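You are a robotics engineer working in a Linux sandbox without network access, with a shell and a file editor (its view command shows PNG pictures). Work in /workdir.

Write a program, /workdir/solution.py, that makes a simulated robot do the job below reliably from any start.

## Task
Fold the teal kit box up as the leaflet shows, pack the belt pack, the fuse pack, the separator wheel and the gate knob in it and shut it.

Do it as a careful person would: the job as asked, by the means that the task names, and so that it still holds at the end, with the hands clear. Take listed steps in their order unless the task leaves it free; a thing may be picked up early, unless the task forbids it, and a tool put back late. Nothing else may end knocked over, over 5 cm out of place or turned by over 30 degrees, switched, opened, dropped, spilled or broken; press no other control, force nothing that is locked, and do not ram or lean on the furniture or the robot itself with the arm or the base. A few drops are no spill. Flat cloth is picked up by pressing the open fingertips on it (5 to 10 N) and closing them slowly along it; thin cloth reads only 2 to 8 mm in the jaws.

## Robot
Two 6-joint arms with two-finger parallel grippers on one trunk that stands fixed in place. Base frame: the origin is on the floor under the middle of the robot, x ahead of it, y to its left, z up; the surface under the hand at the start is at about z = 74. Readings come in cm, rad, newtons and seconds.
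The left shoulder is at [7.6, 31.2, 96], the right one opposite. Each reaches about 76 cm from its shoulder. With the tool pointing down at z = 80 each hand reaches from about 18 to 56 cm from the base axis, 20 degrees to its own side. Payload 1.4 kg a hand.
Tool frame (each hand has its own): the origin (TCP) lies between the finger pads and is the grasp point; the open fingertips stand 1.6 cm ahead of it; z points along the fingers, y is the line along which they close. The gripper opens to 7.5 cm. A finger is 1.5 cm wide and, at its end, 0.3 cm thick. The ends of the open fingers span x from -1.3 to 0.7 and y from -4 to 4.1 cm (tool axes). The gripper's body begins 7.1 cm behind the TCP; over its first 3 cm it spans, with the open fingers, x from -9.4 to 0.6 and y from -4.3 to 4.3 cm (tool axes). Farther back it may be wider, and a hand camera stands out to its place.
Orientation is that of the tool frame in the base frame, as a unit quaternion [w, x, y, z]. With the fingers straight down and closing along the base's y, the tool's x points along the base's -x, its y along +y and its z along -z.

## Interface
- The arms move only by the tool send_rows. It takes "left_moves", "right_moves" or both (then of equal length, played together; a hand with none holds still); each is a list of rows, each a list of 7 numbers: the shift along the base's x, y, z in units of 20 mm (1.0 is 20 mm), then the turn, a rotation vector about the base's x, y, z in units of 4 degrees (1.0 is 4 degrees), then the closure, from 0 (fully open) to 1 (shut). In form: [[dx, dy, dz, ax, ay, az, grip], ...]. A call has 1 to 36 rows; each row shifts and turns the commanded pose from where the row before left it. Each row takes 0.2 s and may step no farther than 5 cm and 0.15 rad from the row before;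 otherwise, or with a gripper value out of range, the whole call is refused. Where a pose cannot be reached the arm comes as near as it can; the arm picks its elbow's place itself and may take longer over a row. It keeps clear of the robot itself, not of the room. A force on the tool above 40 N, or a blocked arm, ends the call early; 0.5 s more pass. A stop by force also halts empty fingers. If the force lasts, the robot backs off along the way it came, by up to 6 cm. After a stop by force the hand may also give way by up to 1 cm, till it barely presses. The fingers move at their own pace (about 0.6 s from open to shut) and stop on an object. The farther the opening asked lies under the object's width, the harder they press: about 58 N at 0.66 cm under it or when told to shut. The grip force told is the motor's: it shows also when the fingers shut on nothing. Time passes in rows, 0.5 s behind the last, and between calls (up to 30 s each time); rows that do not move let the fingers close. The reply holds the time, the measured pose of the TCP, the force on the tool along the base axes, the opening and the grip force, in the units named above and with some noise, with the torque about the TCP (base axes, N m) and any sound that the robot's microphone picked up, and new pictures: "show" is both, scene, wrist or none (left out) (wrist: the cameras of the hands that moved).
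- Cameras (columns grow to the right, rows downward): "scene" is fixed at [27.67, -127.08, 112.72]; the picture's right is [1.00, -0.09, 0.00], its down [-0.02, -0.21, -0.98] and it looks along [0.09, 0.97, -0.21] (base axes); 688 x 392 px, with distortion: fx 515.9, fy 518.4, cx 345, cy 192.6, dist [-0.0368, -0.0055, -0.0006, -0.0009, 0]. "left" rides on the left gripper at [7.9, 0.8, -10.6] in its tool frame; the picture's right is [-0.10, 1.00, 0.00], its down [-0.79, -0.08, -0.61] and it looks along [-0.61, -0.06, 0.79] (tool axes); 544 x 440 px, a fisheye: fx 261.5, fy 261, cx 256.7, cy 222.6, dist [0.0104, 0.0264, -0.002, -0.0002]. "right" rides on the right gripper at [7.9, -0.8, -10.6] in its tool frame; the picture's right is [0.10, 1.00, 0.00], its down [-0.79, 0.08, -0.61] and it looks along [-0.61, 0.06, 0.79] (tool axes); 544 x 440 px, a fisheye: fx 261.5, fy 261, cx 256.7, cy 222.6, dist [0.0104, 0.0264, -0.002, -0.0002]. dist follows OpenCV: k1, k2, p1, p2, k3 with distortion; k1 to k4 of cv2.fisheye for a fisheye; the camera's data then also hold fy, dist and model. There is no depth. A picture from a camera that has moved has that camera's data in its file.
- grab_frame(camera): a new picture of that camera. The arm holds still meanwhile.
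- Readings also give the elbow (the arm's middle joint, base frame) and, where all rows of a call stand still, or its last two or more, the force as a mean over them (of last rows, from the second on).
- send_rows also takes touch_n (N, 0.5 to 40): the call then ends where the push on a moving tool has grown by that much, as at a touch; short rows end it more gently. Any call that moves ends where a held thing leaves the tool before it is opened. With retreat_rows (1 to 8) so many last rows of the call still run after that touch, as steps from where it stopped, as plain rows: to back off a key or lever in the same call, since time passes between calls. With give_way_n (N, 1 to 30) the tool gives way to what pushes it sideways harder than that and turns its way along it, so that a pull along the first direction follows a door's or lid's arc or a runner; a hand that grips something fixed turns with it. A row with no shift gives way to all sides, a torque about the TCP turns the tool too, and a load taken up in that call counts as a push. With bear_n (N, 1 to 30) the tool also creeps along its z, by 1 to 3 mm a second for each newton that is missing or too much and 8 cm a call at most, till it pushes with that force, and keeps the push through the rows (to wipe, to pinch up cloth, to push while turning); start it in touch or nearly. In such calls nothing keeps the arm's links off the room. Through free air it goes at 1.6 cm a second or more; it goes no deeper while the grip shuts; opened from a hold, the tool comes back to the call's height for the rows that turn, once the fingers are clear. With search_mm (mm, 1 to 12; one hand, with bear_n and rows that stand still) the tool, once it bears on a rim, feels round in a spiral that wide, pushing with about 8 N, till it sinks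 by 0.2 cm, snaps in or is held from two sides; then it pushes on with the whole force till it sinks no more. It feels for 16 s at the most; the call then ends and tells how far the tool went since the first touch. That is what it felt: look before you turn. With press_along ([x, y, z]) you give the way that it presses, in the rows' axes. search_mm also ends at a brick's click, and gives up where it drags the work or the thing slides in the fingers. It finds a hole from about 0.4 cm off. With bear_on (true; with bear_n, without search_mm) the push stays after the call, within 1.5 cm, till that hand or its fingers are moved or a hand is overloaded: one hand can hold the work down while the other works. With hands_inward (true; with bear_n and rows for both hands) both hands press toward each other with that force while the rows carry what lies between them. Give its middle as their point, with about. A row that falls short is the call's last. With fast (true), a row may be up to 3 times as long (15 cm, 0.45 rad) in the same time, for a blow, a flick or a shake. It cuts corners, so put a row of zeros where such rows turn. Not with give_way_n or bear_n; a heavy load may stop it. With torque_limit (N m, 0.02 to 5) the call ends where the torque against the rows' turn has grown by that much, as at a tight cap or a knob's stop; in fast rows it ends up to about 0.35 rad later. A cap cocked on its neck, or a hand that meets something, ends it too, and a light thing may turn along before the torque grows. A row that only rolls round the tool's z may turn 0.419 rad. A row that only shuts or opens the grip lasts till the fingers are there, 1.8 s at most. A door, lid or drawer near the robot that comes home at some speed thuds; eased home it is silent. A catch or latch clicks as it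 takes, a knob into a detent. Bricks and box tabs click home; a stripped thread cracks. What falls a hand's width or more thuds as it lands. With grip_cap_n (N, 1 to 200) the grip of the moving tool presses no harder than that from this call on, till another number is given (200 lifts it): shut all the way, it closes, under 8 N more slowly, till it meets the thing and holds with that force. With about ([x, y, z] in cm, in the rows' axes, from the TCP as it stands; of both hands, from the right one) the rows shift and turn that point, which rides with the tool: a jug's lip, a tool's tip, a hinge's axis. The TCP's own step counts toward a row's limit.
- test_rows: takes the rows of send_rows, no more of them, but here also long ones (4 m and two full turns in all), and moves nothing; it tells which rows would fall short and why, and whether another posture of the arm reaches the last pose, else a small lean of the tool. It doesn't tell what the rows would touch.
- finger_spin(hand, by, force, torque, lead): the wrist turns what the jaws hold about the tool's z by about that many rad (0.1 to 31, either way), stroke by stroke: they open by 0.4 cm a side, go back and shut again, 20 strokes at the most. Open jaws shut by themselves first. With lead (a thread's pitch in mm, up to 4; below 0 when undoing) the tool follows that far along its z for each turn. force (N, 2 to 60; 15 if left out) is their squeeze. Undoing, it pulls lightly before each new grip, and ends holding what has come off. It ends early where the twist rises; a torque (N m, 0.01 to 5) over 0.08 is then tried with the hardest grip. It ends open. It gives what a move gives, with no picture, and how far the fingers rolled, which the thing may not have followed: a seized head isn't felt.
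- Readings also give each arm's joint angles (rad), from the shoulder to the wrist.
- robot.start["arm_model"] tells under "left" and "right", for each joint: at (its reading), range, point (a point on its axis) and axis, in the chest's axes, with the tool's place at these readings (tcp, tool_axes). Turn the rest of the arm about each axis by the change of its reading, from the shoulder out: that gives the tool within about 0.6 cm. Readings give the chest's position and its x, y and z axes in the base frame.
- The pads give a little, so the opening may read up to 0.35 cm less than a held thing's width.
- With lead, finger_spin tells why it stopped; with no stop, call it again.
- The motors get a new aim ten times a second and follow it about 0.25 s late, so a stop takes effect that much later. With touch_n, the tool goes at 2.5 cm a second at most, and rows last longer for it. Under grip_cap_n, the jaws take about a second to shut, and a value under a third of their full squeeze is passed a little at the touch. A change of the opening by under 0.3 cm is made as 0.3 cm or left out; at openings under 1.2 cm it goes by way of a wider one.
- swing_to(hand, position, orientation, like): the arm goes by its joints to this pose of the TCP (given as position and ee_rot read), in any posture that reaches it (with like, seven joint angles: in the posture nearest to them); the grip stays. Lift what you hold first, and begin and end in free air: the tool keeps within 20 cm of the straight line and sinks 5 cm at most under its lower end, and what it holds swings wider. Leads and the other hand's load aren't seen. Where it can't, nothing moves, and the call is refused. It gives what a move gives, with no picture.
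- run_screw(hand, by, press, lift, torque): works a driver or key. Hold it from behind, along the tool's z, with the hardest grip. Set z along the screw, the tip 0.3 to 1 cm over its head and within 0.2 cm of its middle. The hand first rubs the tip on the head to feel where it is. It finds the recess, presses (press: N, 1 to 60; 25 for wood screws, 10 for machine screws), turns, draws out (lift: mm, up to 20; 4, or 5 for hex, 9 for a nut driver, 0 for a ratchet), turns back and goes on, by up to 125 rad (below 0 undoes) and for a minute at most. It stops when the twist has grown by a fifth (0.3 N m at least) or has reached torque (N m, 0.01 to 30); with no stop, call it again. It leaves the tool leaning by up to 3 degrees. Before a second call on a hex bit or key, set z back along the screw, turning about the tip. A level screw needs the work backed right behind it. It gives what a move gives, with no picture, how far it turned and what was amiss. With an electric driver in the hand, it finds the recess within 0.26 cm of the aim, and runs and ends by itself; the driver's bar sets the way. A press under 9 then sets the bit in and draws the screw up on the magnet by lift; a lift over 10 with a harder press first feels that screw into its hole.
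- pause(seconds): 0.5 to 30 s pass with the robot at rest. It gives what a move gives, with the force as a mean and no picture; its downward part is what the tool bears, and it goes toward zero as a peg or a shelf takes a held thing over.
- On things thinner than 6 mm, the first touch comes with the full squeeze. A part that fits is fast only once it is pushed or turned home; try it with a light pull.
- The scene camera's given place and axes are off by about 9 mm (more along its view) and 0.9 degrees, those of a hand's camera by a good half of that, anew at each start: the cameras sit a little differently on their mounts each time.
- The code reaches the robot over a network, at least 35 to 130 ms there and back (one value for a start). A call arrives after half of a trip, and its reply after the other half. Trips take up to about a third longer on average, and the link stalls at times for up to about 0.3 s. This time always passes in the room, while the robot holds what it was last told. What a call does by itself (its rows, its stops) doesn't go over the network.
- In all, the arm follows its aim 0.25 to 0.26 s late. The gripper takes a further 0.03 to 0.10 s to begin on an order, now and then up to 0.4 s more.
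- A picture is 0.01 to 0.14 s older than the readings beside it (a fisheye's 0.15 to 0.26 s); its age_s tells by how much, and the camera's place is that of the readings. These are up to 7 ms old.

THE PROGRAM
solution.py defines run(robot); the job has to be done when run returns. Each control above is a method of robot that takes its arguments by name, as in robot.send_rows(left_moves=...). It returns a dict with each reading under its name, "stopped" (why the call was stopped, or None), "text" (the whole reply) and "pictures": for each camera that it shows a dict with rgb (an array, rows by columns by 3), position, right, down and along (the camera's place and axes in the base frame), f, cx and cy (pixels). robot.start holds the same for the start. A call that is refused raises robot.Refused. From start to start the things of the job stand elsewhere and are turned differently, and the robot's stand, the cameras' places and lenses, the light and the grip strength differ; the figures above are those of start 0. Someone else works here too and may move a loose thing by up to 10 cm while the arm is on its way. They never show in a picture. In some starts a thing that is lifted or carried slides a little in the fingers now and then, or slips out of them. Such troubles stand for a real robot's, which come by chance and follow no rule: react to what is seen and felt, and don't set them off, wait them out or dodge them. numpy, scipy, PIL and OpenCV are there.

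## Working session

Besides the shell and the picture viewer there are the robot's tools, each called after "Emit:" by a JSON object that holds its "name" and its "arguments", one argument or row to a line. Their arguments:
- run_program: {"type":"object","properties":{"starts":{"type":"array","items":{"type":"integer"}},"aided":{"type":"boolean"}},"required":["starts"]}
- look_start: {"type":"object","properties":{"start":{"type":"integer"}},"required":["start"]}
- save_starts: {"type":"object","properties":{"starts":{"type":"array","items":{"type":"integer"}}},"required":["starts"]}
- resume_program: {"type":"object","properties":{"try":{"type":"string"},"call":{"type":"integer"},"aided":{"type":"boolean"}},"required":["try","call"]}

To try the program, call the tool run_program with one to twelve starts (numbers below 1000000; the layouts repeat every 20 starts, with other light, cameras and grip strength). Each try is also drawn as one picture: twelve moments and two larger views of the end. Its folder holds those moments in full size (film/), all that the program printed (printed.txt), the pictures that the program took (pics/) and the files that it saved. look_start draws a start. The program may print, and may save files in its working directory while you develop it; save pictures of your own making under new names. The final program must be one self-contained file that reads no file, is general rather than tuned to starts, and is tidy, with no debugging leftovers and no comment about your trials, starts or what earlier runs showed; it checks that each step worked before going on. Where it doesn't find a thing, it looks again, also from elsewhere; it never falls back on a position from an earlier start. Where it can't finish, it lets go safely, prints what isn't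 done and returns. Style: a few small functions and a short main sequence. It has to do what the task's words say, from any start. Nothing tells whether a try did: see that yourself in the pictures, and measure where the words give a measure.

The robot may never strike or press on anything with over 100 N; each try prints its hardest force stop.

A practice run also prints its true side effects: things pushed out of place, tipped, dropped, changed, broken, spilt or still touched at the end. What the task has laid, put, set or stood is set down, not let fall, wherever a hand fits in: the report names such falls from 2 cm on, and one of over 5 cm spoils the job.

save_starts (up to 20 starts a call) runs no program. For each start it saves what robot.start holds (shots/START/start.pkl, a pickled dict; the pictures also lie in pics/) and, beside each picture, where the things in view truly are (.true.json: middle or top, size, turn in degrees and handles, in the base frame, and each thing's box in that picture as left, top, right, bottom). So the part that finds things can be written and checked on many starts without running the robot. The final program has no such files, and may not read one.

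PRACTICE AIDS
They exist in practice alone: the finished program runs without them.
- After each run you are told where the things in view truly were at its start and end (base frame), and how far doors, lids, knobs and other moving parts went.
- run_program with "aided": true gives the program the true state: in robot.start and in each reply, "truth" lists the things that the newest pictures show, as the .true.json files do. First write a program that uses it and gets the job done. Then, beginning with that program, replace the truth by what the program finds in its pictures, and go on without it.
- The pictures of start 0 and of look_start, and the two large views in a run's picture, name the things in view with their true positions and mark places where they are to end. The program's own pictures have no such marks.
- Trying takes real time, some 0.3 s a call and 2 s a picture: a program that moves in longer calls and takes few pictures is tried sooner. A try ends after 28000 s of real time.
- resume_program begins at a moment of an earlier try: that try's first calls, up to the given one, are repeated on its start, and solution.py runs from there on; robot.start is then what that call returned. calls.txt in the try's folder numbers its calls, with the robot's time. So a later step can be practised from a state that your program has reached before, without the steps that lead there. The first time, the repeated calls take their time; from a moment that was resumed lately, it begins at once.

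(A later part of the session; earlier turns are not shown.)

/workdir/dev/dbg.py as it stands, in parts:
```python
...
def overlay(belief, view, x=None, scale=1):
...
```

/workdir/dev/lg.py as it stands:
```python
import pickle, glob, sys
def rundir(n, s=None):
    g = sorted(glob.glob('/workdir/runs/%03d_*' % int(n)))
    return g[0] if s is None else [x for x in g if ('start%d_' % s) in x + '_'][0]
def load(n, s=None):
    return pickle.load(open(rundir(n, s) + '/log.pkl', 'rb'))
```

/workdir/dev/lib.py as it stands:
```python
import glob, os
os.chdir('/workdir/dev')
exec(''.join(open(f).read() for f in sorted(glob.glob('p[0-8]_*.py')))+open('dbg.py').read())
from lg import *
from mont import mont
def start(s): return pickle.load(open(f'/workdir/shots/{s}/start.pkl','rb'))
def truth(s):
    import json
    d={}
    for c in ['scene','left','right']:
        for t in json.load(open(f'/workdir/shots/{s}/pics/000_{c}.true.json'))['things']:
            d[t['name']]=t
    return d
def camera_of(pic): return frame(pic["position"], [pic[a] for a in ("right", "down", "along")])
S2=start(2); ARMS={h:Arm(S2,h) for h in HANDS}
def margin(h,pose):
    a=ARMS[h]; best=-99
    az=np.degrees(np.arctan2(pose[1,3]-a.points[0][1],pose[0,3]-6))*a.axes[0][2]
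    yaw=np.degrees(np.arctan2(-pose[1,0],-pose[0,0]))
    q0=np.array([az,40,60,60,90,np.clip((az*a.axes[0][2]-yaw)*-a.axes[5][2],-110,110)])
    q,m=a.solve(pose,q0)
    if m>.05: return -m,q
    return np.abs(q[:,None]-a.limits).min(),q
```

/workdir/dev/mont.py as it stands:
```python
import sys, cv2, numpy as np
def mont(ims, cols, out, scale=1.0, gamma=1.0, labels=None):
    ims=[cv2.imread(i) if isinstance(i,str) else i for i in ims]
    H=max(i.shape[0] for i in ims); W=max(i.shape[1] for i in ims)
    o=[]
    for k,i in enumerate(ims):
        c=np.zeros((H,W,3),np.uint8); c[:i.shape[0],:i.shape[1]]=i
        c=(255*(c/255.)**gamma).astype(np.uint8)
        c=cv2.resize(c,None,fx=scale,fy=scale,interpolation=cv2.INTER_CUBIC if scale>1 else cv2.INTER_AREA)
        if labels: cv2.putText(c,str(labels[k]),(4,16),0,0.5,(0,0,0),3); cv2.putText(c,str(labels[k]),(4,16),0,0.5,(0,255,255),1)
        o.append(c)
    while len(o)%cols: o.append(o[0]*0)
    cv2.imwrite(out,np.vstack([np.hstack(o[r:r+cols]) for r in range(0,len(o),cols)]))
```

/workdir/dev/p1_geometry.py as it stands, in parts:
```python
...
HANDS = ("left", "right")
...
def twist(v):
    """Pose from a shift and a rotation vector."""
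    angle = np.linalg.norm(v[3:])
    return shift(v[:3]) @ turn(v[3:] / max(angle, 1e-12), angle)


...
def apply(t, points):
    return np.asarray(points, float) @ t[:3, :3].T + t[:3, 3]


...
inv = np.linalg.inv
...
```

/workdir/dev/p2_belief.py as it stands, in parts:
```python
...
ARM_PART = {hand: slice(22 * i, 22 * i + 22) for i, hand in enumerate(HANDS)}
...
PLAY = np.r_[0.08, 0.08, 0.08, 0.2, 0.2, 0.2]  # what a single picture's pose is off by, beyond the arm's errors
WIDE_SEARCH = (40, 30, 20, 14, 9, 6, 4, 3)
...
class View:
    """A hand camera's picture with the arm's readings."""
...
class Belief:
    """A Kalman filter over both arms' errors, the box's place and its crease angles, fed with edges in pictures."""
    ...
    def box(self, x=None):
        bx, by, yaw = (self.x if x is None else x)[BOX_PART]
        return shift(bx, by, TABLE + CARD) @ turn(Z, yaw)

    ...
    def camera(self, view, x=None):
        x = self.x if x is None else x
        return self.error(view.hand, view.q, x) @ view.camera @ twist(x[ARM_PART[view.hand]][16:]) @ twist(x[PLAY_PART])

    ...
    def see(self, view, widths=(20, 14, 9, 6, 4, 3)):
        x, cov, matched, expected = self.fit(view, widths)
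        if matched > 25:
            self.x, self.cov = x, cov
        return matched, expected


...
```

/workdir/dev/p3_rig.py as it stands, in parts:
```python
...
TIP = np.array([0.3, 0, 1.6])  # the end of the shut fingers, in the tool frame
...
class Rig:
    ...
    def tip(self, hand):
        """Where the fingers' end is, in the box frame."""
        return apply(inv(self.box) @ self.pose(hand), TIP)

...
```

Emit:
{"name": "resume_program", "arguments": {
  "try": "005_start2",
  "call": 35,
  "aided": true
}}

```text
start 2: the program ran to its end; ended at 74 s after 21 calls; force stops 3, the hardest at 92 N; side effects: kit box is still touched; picture: runs/008_start2/film.png
truly, at the start (base frame, cm): teal kit box middle [35.8, -1.5, 74.1], turned -3.0 degrees; belt pack middle [41.7, 39.2, 74.9], turned 58.0 degrees; teal kit box inside top [35.8, -1.3, 74.3], turned -3.0 degrees; fuse pack middle [33.6, 51.9, 74.8], turned 39.0 degrees; separator wheel middle [38.2, -34.1, 74.9], turned 90.0 degrees; gate knob middle [55.0, -11.4, 75.0], turned -49.0 degrees; teal kit box lid middle [37.1, 19.8, 74.1], turned to 0.0 degrees (shut 90.0, open 0.0); teal kit box lid flap middle [37.7, 29.7, 74.1], turned to 0.0 degrees (shut 90.0, open 0.0); teal kit box right lid wing middle [48.4, 19.4, 74.1], turned to 0.0 degrees (shut 90.0, open 0.0); teal kit box left lid wing middle [25.8, 20.8, 74.1], turned to 0.0 degrees (shut 90.0, open 0.0); teal kit box back wall middle [36.5, 9.4, 74.1], turned to -0.0 degrees (shut 90.0, open 0.0); teal kit box left front ear middle [22.8, -11.5, 74.1], turned to -0.0 degrees (shut 90.0, open 0.0); teal kit box left side middle [23.4, -0.8, 74.1], turned to 0.0 degrees (shut 90.0, open 0.0); teal kit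 box right back ear middle [48.8, 8.5, 74.1], turned to 0.0 degrees (shut 90.0, open 0.0); teal kit box left back ear middle [24.1, 10.0, 74.1], turned to 0.0 degrees (shut 90.0, open 0.0); teal kit box front wall middle [35.2, -12.4, 74.1], turned to -0.0 degrees (shut 90.0, open 0.0)
truly, at the end (base frame, cm): teal kit box middle [36.0, -2.0, 74.1], turned -2.0 degrees; belt pack middle [41.7, 39.2, 74.9], turned 58.0 degrees; teal kit box inside top [36.0, -1.8, 74.3], turned -2.0 degrees; fuse pack middle [33.6, 51.9, 74.8], turned 39.0 degrees; separator wheel middle [38.2, -34.1, 74.9], turned 90.0 degrees; gate knob middle [55.0, -11.4, 75.0], turned -49.0 degrees; teal kit box back wall middle [36.4, 8.9, 74.2], turned to 0.2 degrees (shut 90.0, open 0.0); teal kit box right side middle [48.4, -2.5, 74.1], turned to 0.0 degrees (shut 90.0, open 0.0); teal kit box right front ear middle [47.9, -13.3, 74.2], turned to 1.3 degrees (shut 90.0, open 0.0); teal kit box left side middle [23.6, -1.5, 74.2], turned to 0.1 degrees (shut 90.0, open 0.0); teal kit box right back ear middle [48.8, 8.2, 74.2], turned to 1.4 degrees (shut 90.0, open 0.0); teal kit box left back ear middle [24.0, 9.3, 74.2], turned to 0.1 degrees (shut 90.0, open 0.0); teal kit box front wall middle [35.5, -12.9, 74.2], turned to 0.2 degrees (shut 90.0, open 0.0); teal kit box lid middle [36.9, 19.3, 74.2], turned to -0.2 degrees (shut 90.0, open 0.0); teal kit box wall top middle [35.4, -16.0, 74.2], turned to -0.0 degrees (shut 90.0, open 0.0); leaflet middle [70.3, 2.6, 87.3], turned -87.0 degrees
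truly, parts that move: teal kit box lid turns from 90 (shut) to 0 (open) degrees: 0 at the start, -0.4 to 0 on the way, -0.2 at the end; teal kit box lid flap turns from 90 (shut) to 0 (open) degrees: 0 at the start, 0 to 0 on the way, 0 at the end; teal kit box right lid wing turns from 90 (shut) to 0 (open) degrees: 0 at the start, 0 to 0 on the way, 0 at the end; teal kit box left lid wing turns from 90 (shut) to 0 (open) degrees: 0 at the start, 0 to 0 on the way, 0 at the end; teal kit box back wall turns from 90 (shut) to 0 (open) degrees: -0 at the start, -0 to 0.3 on the way, 0.2 at the end; teal kit box left front ear turns from 90 (shut) to 0 (open) degrees: -0 at the start, -0 to -0 on the way, -0 at the end; teal kit box left side turns from 90 (shut) to 0 (open) degrees: 0 at the start, 0 to 0.1 on the way, 0.1 at the end; teal kit box right back ear turns from 90 (shut) to 0 (open) degrees: 0 at the start, 0 to 1.7 on the way, 1.4 at the end
V2
 39 in         r [13.26 -4.81  0.01] off [2.05 0.16 0.14] F [9. 2. 5.]
 40 up         r [11.52 -5.02  3.41] off [ 0.45 -0.03 -0.39] F [ 7.  4. -1.] |  ([35.8, -1.6, 74.1], -3.0, 0)
V3
 44 in         r [15.05 -4.87 -0.25] off [2.24 0.05 0.07] F [10. -2.  5.]
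 45 up         r [12.87 -5.26  3.02] off [ 0.2  -0.3  -0.55] F [ 6.  2. -1.] | fasi=1 ([35.8, -1.7, 74.1], -3.0, 0)
V1
 49 in         r [14.91 -4.72 -0.15] off [2.31 0.21 0.19] F [9. 1. 3.]
 50 up         r [12.99 -5.17  3.29] off [ 0.41 -0.19 -0.29] F [ 7.  3. -1.] |  ([35.7, -1.8, 74.1], -4.0, 0)
V2c
   ! 17 None ['right hand out of reach, approached as far as the arm can: row 3 (row 3: the arm would meet the other arm; short by 0.2 cm and 0.052 rad)']
   ! 18 stopped in row 14 (right hand): the force on the tool passed its limit at 92 N (the readings are from after the stop); the commanded pose is now the measured one ['stops so far: 1, the hardest at 92 N', 'stopped in row 14 (right hand): the force on the tool passed its limit at 92 N (the readings are from after the stop); the commanded pose is now the measured one']
   ! 19 stopped in row 3 (right hand): the force on the tool passed its limit at 40 N (the readings are from after the stop); the commanded pose is now the measured one ['stops so far: 2, the hardest at 92 N', 'stopped in row 3 (right hand): the force on the tool passed its limit at 40 N (the readings are from after the stop); the commanded pose is now the measured one']
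 54 in         r [13.82 -5.87 -1.74] off [0. 0. 0.] F [ 2.  1. -2.]
   ! 20 stopped in row 3 (right hand): the force on the tool passed its limit at 40 N (the readings are from after the stop); the commanded pose is now the measured one ['stops so far: 3, the hardest at 92 N', 'stopped in row 3 (right hand): the force on the tool passed its limit at 40 N (the readings are from after the stop); the commanded pose is now the measured one']
 55 up         r [13.   -6.43 -1.95] off [0. 0. 0.] F [-6. -3. -3.] | fabaea=1 fafrea=1 ([36.0, -2.0, 74.1], -2.0, 0)
MARK up 56
```

```bash
cd /workdir/dev; python3 -c "
from lib import *
L=load(8)
for name,kw,r in L[15:21]:
    if name=='send_rows':
        m=np.array(kw['right_moves']); print(len(m), m[:,:3].sum(0)*2, m[:,3:6].sum(0)*4, r['right_position'], r['right_joint angles'], r['right_force'], r['right_grip_width'],r['time_s'])
        if 'row' in r['text']: print(m[:,:6].round(2)[[0,1,2,-2,-1]])
"; ls ../runs/008_start2/film
```

```text
4 [-0.09 -0.    3.93] [0. 0. 0.] [48.66, -6.81, 79.47] [0.435, 0.895, 0.0, 1.274, 0.798, 1.157, -1.103] [7.1, 2.5, -0.8] 0.0 66.4
7 [ 1.58  0.56 -2.28] [-21.55   3.6    0.44] [49.0, -5.93, 80.64] [0.504, 1.052, 0.0, 0.913, 1.112, 1.328, -1.056] [-7.6, -3.5, 0.7] 3.0 67.8
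[[ 0.1   0.1   0.16 -1.33  0.23  0.02]
 [ 0.09  0.08  0.15 -1.35  0.23  0.03]
 [ 0.08  0.07  0.15 -1.35  0.23  0.03]
 [ 0.15 -0.01 -0.58 -0.   -0.    0.  ]
 [ 0.15 -0.01 -0.58 -0.   -0.01  0.  ]]
14 [ 0.86 -0.13 -4.98] [-9.56  2.51 -0.65] [51.26, -5.7, 76.09] [0.543, 1.484, 0.0, 0.246, 1.386, 1.517, -0.895] [-14.5, -7.9, 20.3] 3.13 71.5
[[ 0.04 -0.   -0.19 -0.2   0.05 -0.01]
 [ 0.04 -0.   -0.19 -0.2   0.05 -0.01]
 [ 0.04 -0.   -0.19 -0.2   0.05 -0.01]
 [ 0.    0.   -0.1   0.    0.   -0.  ]
 [ 0.    0.   -0.1   0.    0.   -0.  ]]
8 [-4.45 -0.1  -0.53] [1.3  5.23 6.54] [49.25, -6.81, 73.87] [0.548, 1.59, 0.0, 0.131, 1.494, 1.525, -0.897] [1.7, 1.1, -2.4] 3.0 72.8
[[-0.27 -0.   -0.03  0.04  0.16  0.21]
 [-0.28 -0.01 -0.03  0.04  0.16  0.2 ]
 [-0.28 -0.01 -0.03  0.04  0.16  0.2 ]
 [-0.28 -0.01 -0.03  0.04  0.16  0.2 ]
 [-0.28 -0.01 -0.03  0.04  0.16  0.2 ]]
6 [-3.75 -0.92  5.6 ] [5.34 1.37 4.57] [48.44, -7.34, 73.6] [0.539, 1.63, 0.0, 0.063, 1.557, 1.506, -0.899] [-6.0, -2.9, -2.9] 3.0 74.0
[[-0.85 -0.58  0.51  0.49  0.23  0.2 ]
 [-0.4   0.11  0.46  0.42  0.06  0.47]
 [-0.4   0.11  0.46  0.42  0.06  0.47]
 [-0.05 -0.03  0.41 -0.   -0.   -0.  ]
 [-0.2  -0.03  0.53  0.    0.    0.  ]]
00_38s.png
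01_44s.png
02_44s.png
03_52s.png
04_52s.png
05_57s.png
06_57s.png
07_63s.png
08_63s.png
09_72s.png
10_72s.png
11_74s.png
```

View /workdir/runs/008_start2/film.png

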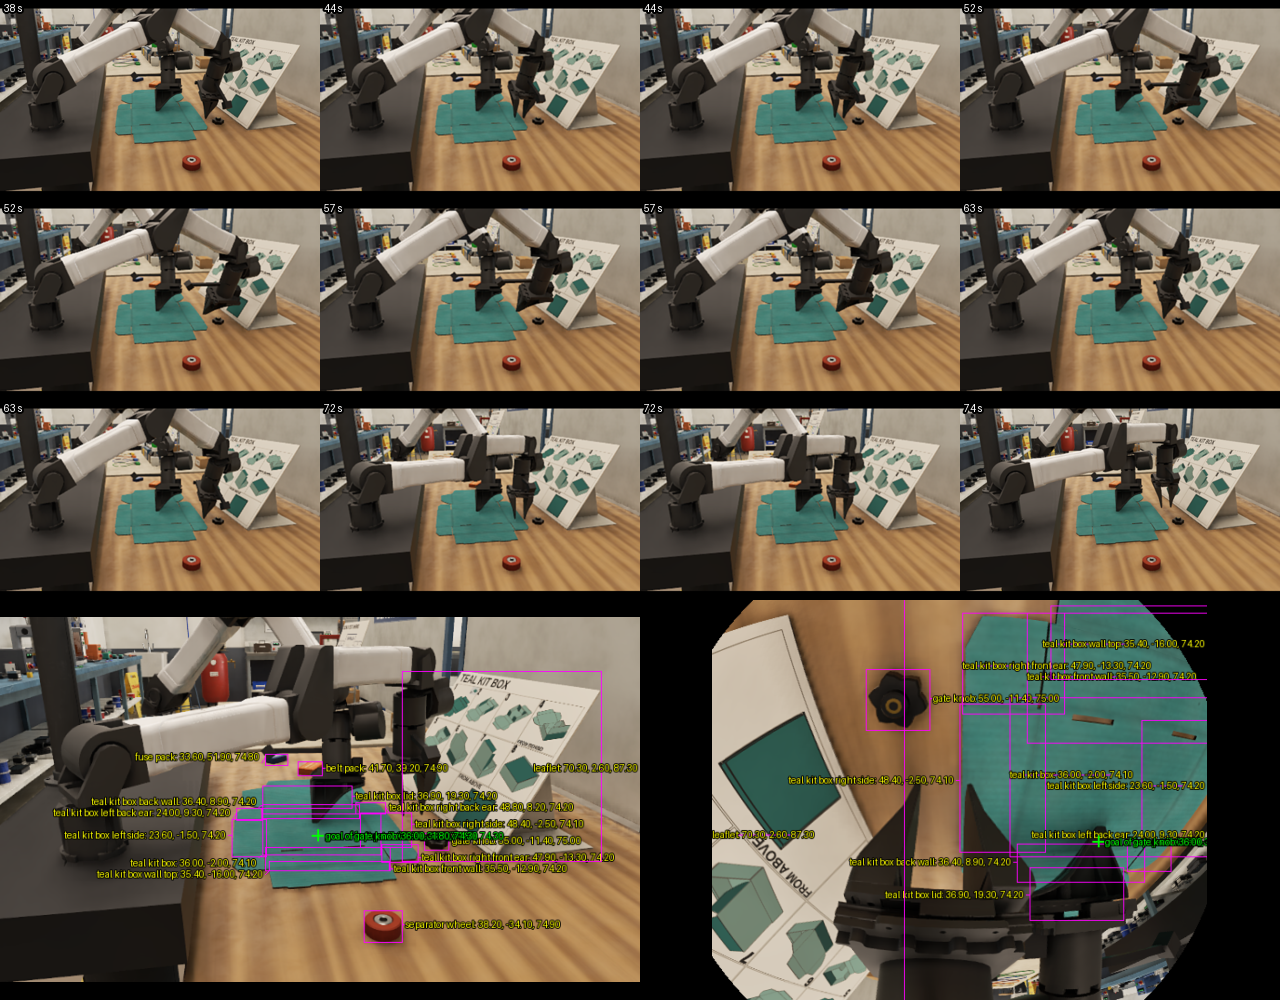

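```bash
cd /workdir/dev; cat >> lib.py <<'EOF'
def belief_at(n,name,s=None):
    M=pickle.load(open(rundir(n,s)+'/marks.pkl','rb'))[name]
    B=Belief(M['model']); B.x=np.array(M['x']); B.cov=np.array(M['cov']); return B
def views_of(L):
    out=[]
    for i,(name,kw,r) in enumerate(L):
        if 'left_position' in r: now=r
        for h in HANDS:
            if h in r.get('pictures',{}) and name!='start':
                v=View(h,r['pictures'][h],now); v.i=i; v.truth=r.get('truth'); v.now=now; out.append(v)
    return out
EOF
python3 -c "
from lib import *
L=load(8); ims=[]
for v in views_of(L):
    B=belief_at(5,'down'); tip=lambda:apply(inv(B.box())@B.camera(v)@inv(twist(B.x[ARM_PART[v.hand]][16:]))@inv(v.camera)@v.tool,TIP)
    B.x[-6:]=0
    a=tip(); ims.append(overlay(B,v)); PLAY[:]=[1,1,1,2,2,2]; print(v.q,B.see(v,WIDE_SEARCH),a,tip(),B.x[-6:]); ims.append(overlay(B,v))
mont(ims[-4:],4,'../pics/a.png',.9)"
```

```text
[ 27.9   53.8   67.72  53.23  71.28 -61.19] (155, 141) [11.52 -5.02  3.41] [11.71 -5.04  3.36] [-0.13 -0.03 -0.01  0.06 -0.21 -0.12]
[17.19 57.3  67.72 45.32 63.83 19.19] (84, 77) [12.87 -5.26  3.02] [13.05 -5.15  2.93] [0.04 0.22 0.23 0.56 0.   0.32]
[ 24.92  51.28  72.99  45.72  66.29 -63.2 ] (125, 111) [12.99 -5.17  3.29] [13.35 -4.88  3.05] [-0.48 -0.04  0.32  0.11  0.29 -0.04]
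[ 30.88  93.39   3.61  89.21  86.29 -51.51] (79, 76) [13.   -6.43 -1.95] [16.15 -3.97  0.05] [-1.41  1.16 -0.58 -8.15 -4.86 -2.69]
```

View /workdir/pics/a.png

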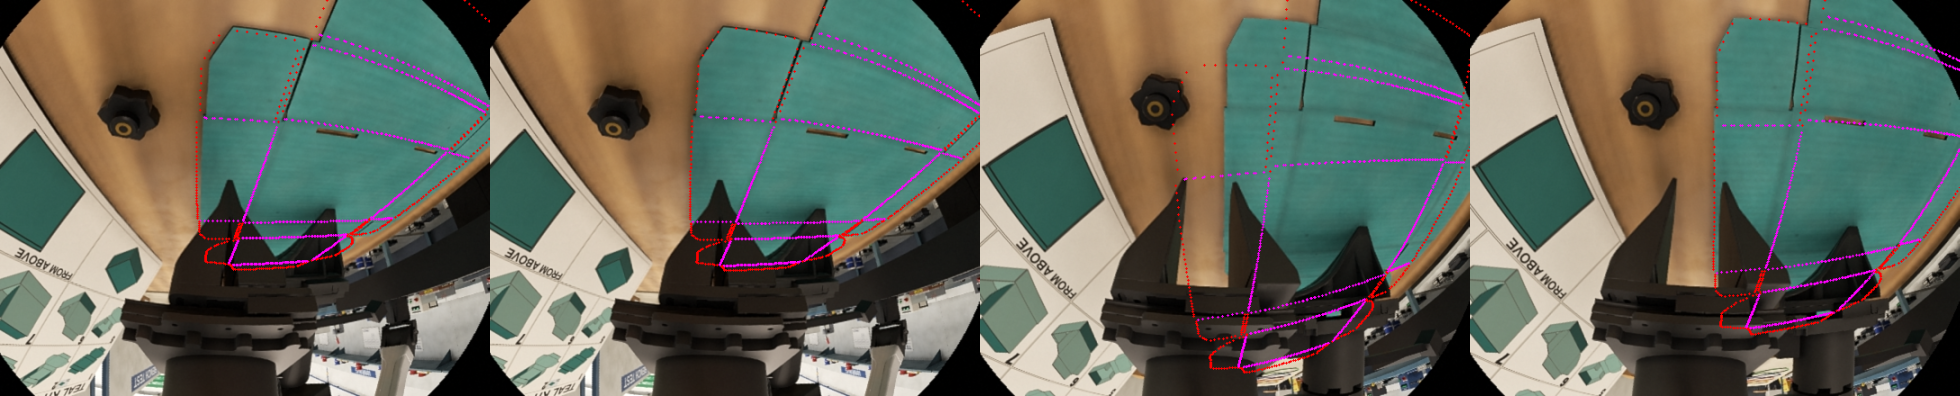

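```bash
cd /workdir; ls; ls dev runs; wc -l dev/*.py; cat dev/p1_geometry.py
```

```text
dev
pics
runs
shots
solution.py
start0
dev:
base.py
calib.pkl
cam.py
dbg.py
e1.py
e2.py
e3.py
errmodel.py
flatfit.py
lg.py
lib.py
median.npy
mk.py
mont.py
outline.py
p1_geometry.py
p2_belief.py
p3_rig.py
t1.py
t2.py
t3.py
tips.py
tips2.py

runs:
002_start2
003_start2
003_start6
004_start2
005_start2
006_start2
007_start2
008_start2
  120 dev/base.py
   35 dev/cam.py
   79 dev/dbg.py
   20 dev/e1.py
   26 dev/e2.py
   20 dev/e3.py
   37 dev/errmodel.py
   70 dev/flatfit.py
    6 dev/lg.py
   34 dev/lib.py
   13 dev/mk.py
   13 dev/mont.py
   55 dev/outline.py
  230 dev/p1_geometry.py
  186 dev/p2_belief.py
  107 dev/p3_rig.py
   22 dev/t1.py
   21 dev/t2.py
    9 dev/t3.py
   14 dev/tips.py
   27 dev/tips2.py
 1144 total
import cv2
import numpy as np
from scipy.ndimage import map_coordinates
from scipy.spatial.transform import Rotation

HANDS = ("left", "right")
TABLE = 74.0  # height of the bench; lengths are in cm and angles in degrees throughout
CARD = 0.15  # half the card's thickness


class Failed(Exception):
    """A step that could not be done."""


# ---------------------------------------------------------------- poses (4 x 4 matrices)

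X, Y, Z = np.eye(3)


def turn(axis, deg, at=(0, 0, 0)):
    """Rotation about the unit vector `axis` through the point `at`."""
    k = np.array([[0, -axis[2], axis[1]], [axis[2], 0, -axis[0]], [-axis[1], axis[0], 0]])
    a = np.radians(deg)
    t = np.eye(4)
    t[:3, :3] += np.sin(a) * k + (1 - np.cos(a)) * k @ k
    t[:3, 3] = at - t[:3, :3] @ at
    return t


def shift(*v):
    t = np.eye(4)
    t[:3, 3] = np.hstack(v)
    return t


def twist(v):
    """Pose from a shift and a rotation vector."""
    angle = np.linalg.norm(v[3:])
    return shift(v[:3]) @ turn(v[3:] / max(angle, 1e-12), angle)


def frame(position, axes):
    t = shift(position)
    t[:3, :3] = Rotation.from_matrix(np.array(axes, float).T).as_matrix()
    return t


def apply(t, points):
    return np.asarray(points, float) @ t[:3, :3].T + t[:3, 3]


def between(a, b):
    """Shift and rotation vector that lead from pose a to pose b."""
    return np.r_[b[:3, 3] - a[:3, 3], Rotation.from_matrix(b[:3, :3] @ a[:3, :3].T).as_rotvec(degrees=True)]


def moved(a, step):
    b = twist(np.r_[0, 0, 0, step[3:]]) @ a
    b[:3, 3] = a[:3, 3] + step[:3]
    return b


inv = np.linalg.inv


def unit(v):
    return v / np.maximum(np.linalg.norm(v, axis=-1, keepdims=True), 1e-9)


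# ---------------------------------------------------------------- the arms

JOINTS = [0, 1, 3, 4, 5, 6]
# What the readings may be off by: joint zeros, sag per N m, the arm's foot, the camera's mount.
ARM_ERRORS = np.r_[1, 2, 2, 3, 2, 2, 0.1, 0.15, 0.6, 1, 0.8, 0.5, 0.4, 0.4, 0.8, 0.1, 0.55, 0.55, 0.55, 0.6, 0.6, 0.6]
LINK_MASSES = np.array([1.47, 0.98, 0.47, 0.4, 0.6])


class Arm:
    def __init__(self, start, hand):
        model, chest = start["arm_model"][hand], np.array(start["chest position"])
        self.zero = np.degrees(model["at"])[JOINTS]
        self.limits = np.degrees(model["range"])[JOINTS]
        self.points = np.array(model["point"])[JOINTS] + chest
        self.axes = unit(np.array(model["axis"])[JOINTS])
        self.tool = frame(model["tcp"] + chest, model["tool_axes"])

    def chain(self, q):
        """Tool pose, joint places and joint axes as the robot reads them at the joint angles q."""
        t, points, axes = np.eye(4), [], []
        for axis, point, change in zip(self.axes, self.points, q - self.zero):
            points.append(apply(t, point))
            axes.append(t[:3, :3] @ axis)
            t = t @ turn(axis, change, point)
        return t @ self.tool, np.array(points), np.array(axes)

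    def error(self, q, errors):
        """The transform from the tool's read pose to its true one."""
        tool, points, axes = self.chain(q)
        weights = np.vstack([(points[1:5] + points[2:]) / 2, apply(tool, (-3.5, 0, -9))])
        torque = [0.098 * LINK_MASSES[j:] @ np.cross(weights[j:] - points[j + 1], -Z) @ axes[j + 1] for j in range(4)]
        true = self.chain(q + errors[:6] + np.r_[0, errors[6:10] * torque, 0])[0]
        foot = shift(self.points[0])
        return foot @ twist(errors[10:16]) @ inv(foot) @ true @ inv(tool)

    def solve(self, pose, q):
        """Joint angles near q for a read pose, and how far they miss it."""
        for _ in range(30):
            tool, points, axes = self.chain(q)
            miss = between(tool, pose) * [1, 1, 1, 0.3, 0.3, 0.3]
            if np.linalg.norm(miss) < 0.02:
                break
            jacobian = np.vstack([np.radians(np.cross(axes, tool[:3, 3] - points).T), 0.3 * axes.T])
            step = np.linalg.solve(jacobian.T @ jacobian + 2e-4 * np.eye(6), jacobian.T @ miss)
            q = np.clip(q + step * min(1, 30 / np.abs(step).max()), *self.limits.T)
        return q, np.linalg.norm(miss)


# ---------------------------------------------------------------- the box
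# Box frame: origin in the middle of the floor, x toward the far side wall, y toward the lid.

def both_halves(half):
    return half + [(-x, y) for x, y in half[::-1]]


def box_panels():
    """Each panel's parent, a point on its crease, the crease's axis and its outline in the flat blank."""
    panels = {
        "floor": (None, None, None, both_halves([(9.65, -8.17), (9.65, 8.17)])),
        "front": ("floor", (0, -8.17, 0), -X, both_halves([(9.65, -13.66), (9.65, -8.17)])),
        "rim": ("front", (0, -13.66, 0), -X, both_halves([(9.4, -14.34), (9.4, -13.66)])),
        "inner": ("rim", (0, -14.34, 0), -X, both_halves([(9.1, -19.6), (9.4, -14.34)])),
        "back": ("floor", (0, 8.17, 0), X, both_halves([(9.6, 8.17), (9.6, 13.66)])),
        "lid": ("back", (0, 13.66, 0), X, both_halves([(9.24, 13.66), (9.24, 28.96)])),
        "flap": ("lid", (0, 28.96, 0), X, both_halves([(8.7, 28.96), (7.5, 33.55)])),
    }
    side = [(9.65, -7.8), (15.15, -7.8), (15.15, 7.8), (9.65, 7.8)]
    ear = [(9.95, 7.8), (14.96, 7.8), (14.96, 11.78), (14, 13.75), (9.95, 13.75)]
    wing = [(9.24, 14.2), (10.6, 14.8), (11.9, 16), (12.96, 17.6), (13.86, 19.5), (13.86, 26.4), (9.24, 28.25)]
    for name, s in (("near", -1), ("far", 1)):
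        panels[name + " side"] = ("floor", (9.65 * s, 0, 0), -s * Y, [(s * x, y) for x, y in side][::s])
        panels[name + " wing"] = ("lid", (9.24 * s, 0, 0), -s * Y, [(s * x, y) for x, y in wing][::s])
        for end, e in (("front", -1), ("back", 1)):
            outline = [(s * x, e * y) for x, y in ear][::s * e]
            panels[f"{name} {end} ear"] = (name + " side", (0, 7.8 * e, 0), e * X, outline)
    return panels


PANELS = box_panels()
CREASES = list(PANELS)[1:]


def panel_poses(angles):
    """For each panel, the transform from the flat blank to the box frame."""
    poses = {"floor": np.eye(4)}
    for name in CREASES:
        parent, at, axis, _ = PANELS[name]
        poses[name] = poses[parent] @ turn(axis, angles.get(name, 0), at)
    return poses


def edge_samples():
    """Points along all panel edges, with outward normals, panel numbers and whether the edge is a cut one."""
    rows = []
    for number, (_, _, _, outline) in enumerate(PANELS.values()):
        for a, b in zip(np.array(outline), np.roll(outline, -1, 0)):
            length, along = np.linalg.norm(b - a), unit(b - a)
            for t in np.arange(0.35, length - 0.25, 0.5):
                p, normal = a + t * along, np.array([along[1], -along[0]])
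                joined = any(cv2.pointPolygonTest(np.float32(o[3]), tuple(p + 0.03 * normal), False) > 0
                             for o in PANELS.values())
                rows.append([*p, 0, *normal, 0, number, not joined])
    rows = np.array(rows)
    return rows[:, :3], rows[:, 3:6], rows[:, 6].astype(int), rows[:, 7] > 0


EDGE_POINTS, EDGE_NORMALS, EDGE_PANEL, EDGE_CUT = edge_samples()


def first_hit(poses, eye, points):
    """Where the rays from eye through points first meet the card, in units of the way to the points."""
    nearest = np.full(len(points), np.inf)
    for name, pose in poses.items():
        back = inv(pose)
        e, p = apply(back, eye), apply(back, points)
        t = e[2] / (e[2] - p[:, 2] + 1e-12)
        hit = (e + t[:, None] * (p - e))[:, :2]
        corners = np.array(PANELS[name][3])
        normals = (np.roll(corners, -1, 0) - corners)[:, ::-1] * [1, -1]
        inside = (hit @ normals.T < (corners * normals).sum(1)).all(1) & (t > 0)
        nearest[inside] = np.minimum(nearest, t)[inside]
    return nearest


# ---------------------------------------------------------------- pictures

def project(picture, points):
    """Pixels of points given in the camera's frame."""
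    k = picture["dist"]
    r = np.hypot(points[..., 0], points[..., 1]) + 1e-9
    a = np.arctan2(r, points[..., 2])
    if picture["model"] == "fisheye":
        radius = a * np.polyval([k[3], k[2], k[1], k[0], 1], np.minimum(a, 1.6) ** 2)
    else:
        a = np.tan(np.minimum(a, 1.0))
        radius = a * np.polyval([k[4], k[1], k[0], 1], a ** 2)
    return points[..., :2] * (radius / r)[..., None] * [picture["f"], picture["fy"]] + [picture["cx"], picture["cy"]]


def sample(image, pixels):
    return map_coordinates(image, [pixels[..., 1], pixels[..., 0]], order=1)


def tealness(rgb):
    rgb = cv2.GaussianBlur(rgb.astype(np.float32), (0, 0), 0.6)
    return (rgb[..., 1] - rgb[..., 0]) / (rgb.sum(-1) + 30)


def fingertip_pixels(images):
    """The two open fingertips, from several pictures of one hand camera: only the fingers stay dark in all."""
    value = cv2.GaussianBlur(np.max([image.max(-1) for image in images], 0).astype(np.float32), (0, 0), 0.6)
    level = (np.percentile(value[240:330, 100:420], 15) + np.percentile(value[120:200, 120:400], 10)) / 2
    dark = cv2.resize(value, None, fx=4, fy=4, interpolation=cv2.INTER_CUBIC) < level
    labels = cv2.connectedComponents(dark[:1200].astype(np.uint8))[1]
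    tips = []
    for left in (440, 1160):
        strip = labels[:, left:left + 480]
        rows, columns = np.nonzero(strip == np.bincount(strip[1040:1160].ravel(), minlength=2)[1:].argmax() + 1)
        top = rows < rows.min() + 12
        tips.append([columns[top].mean() + left, rows[top].mean()])
    return (np.array(tips) - 1.5) / 4
```

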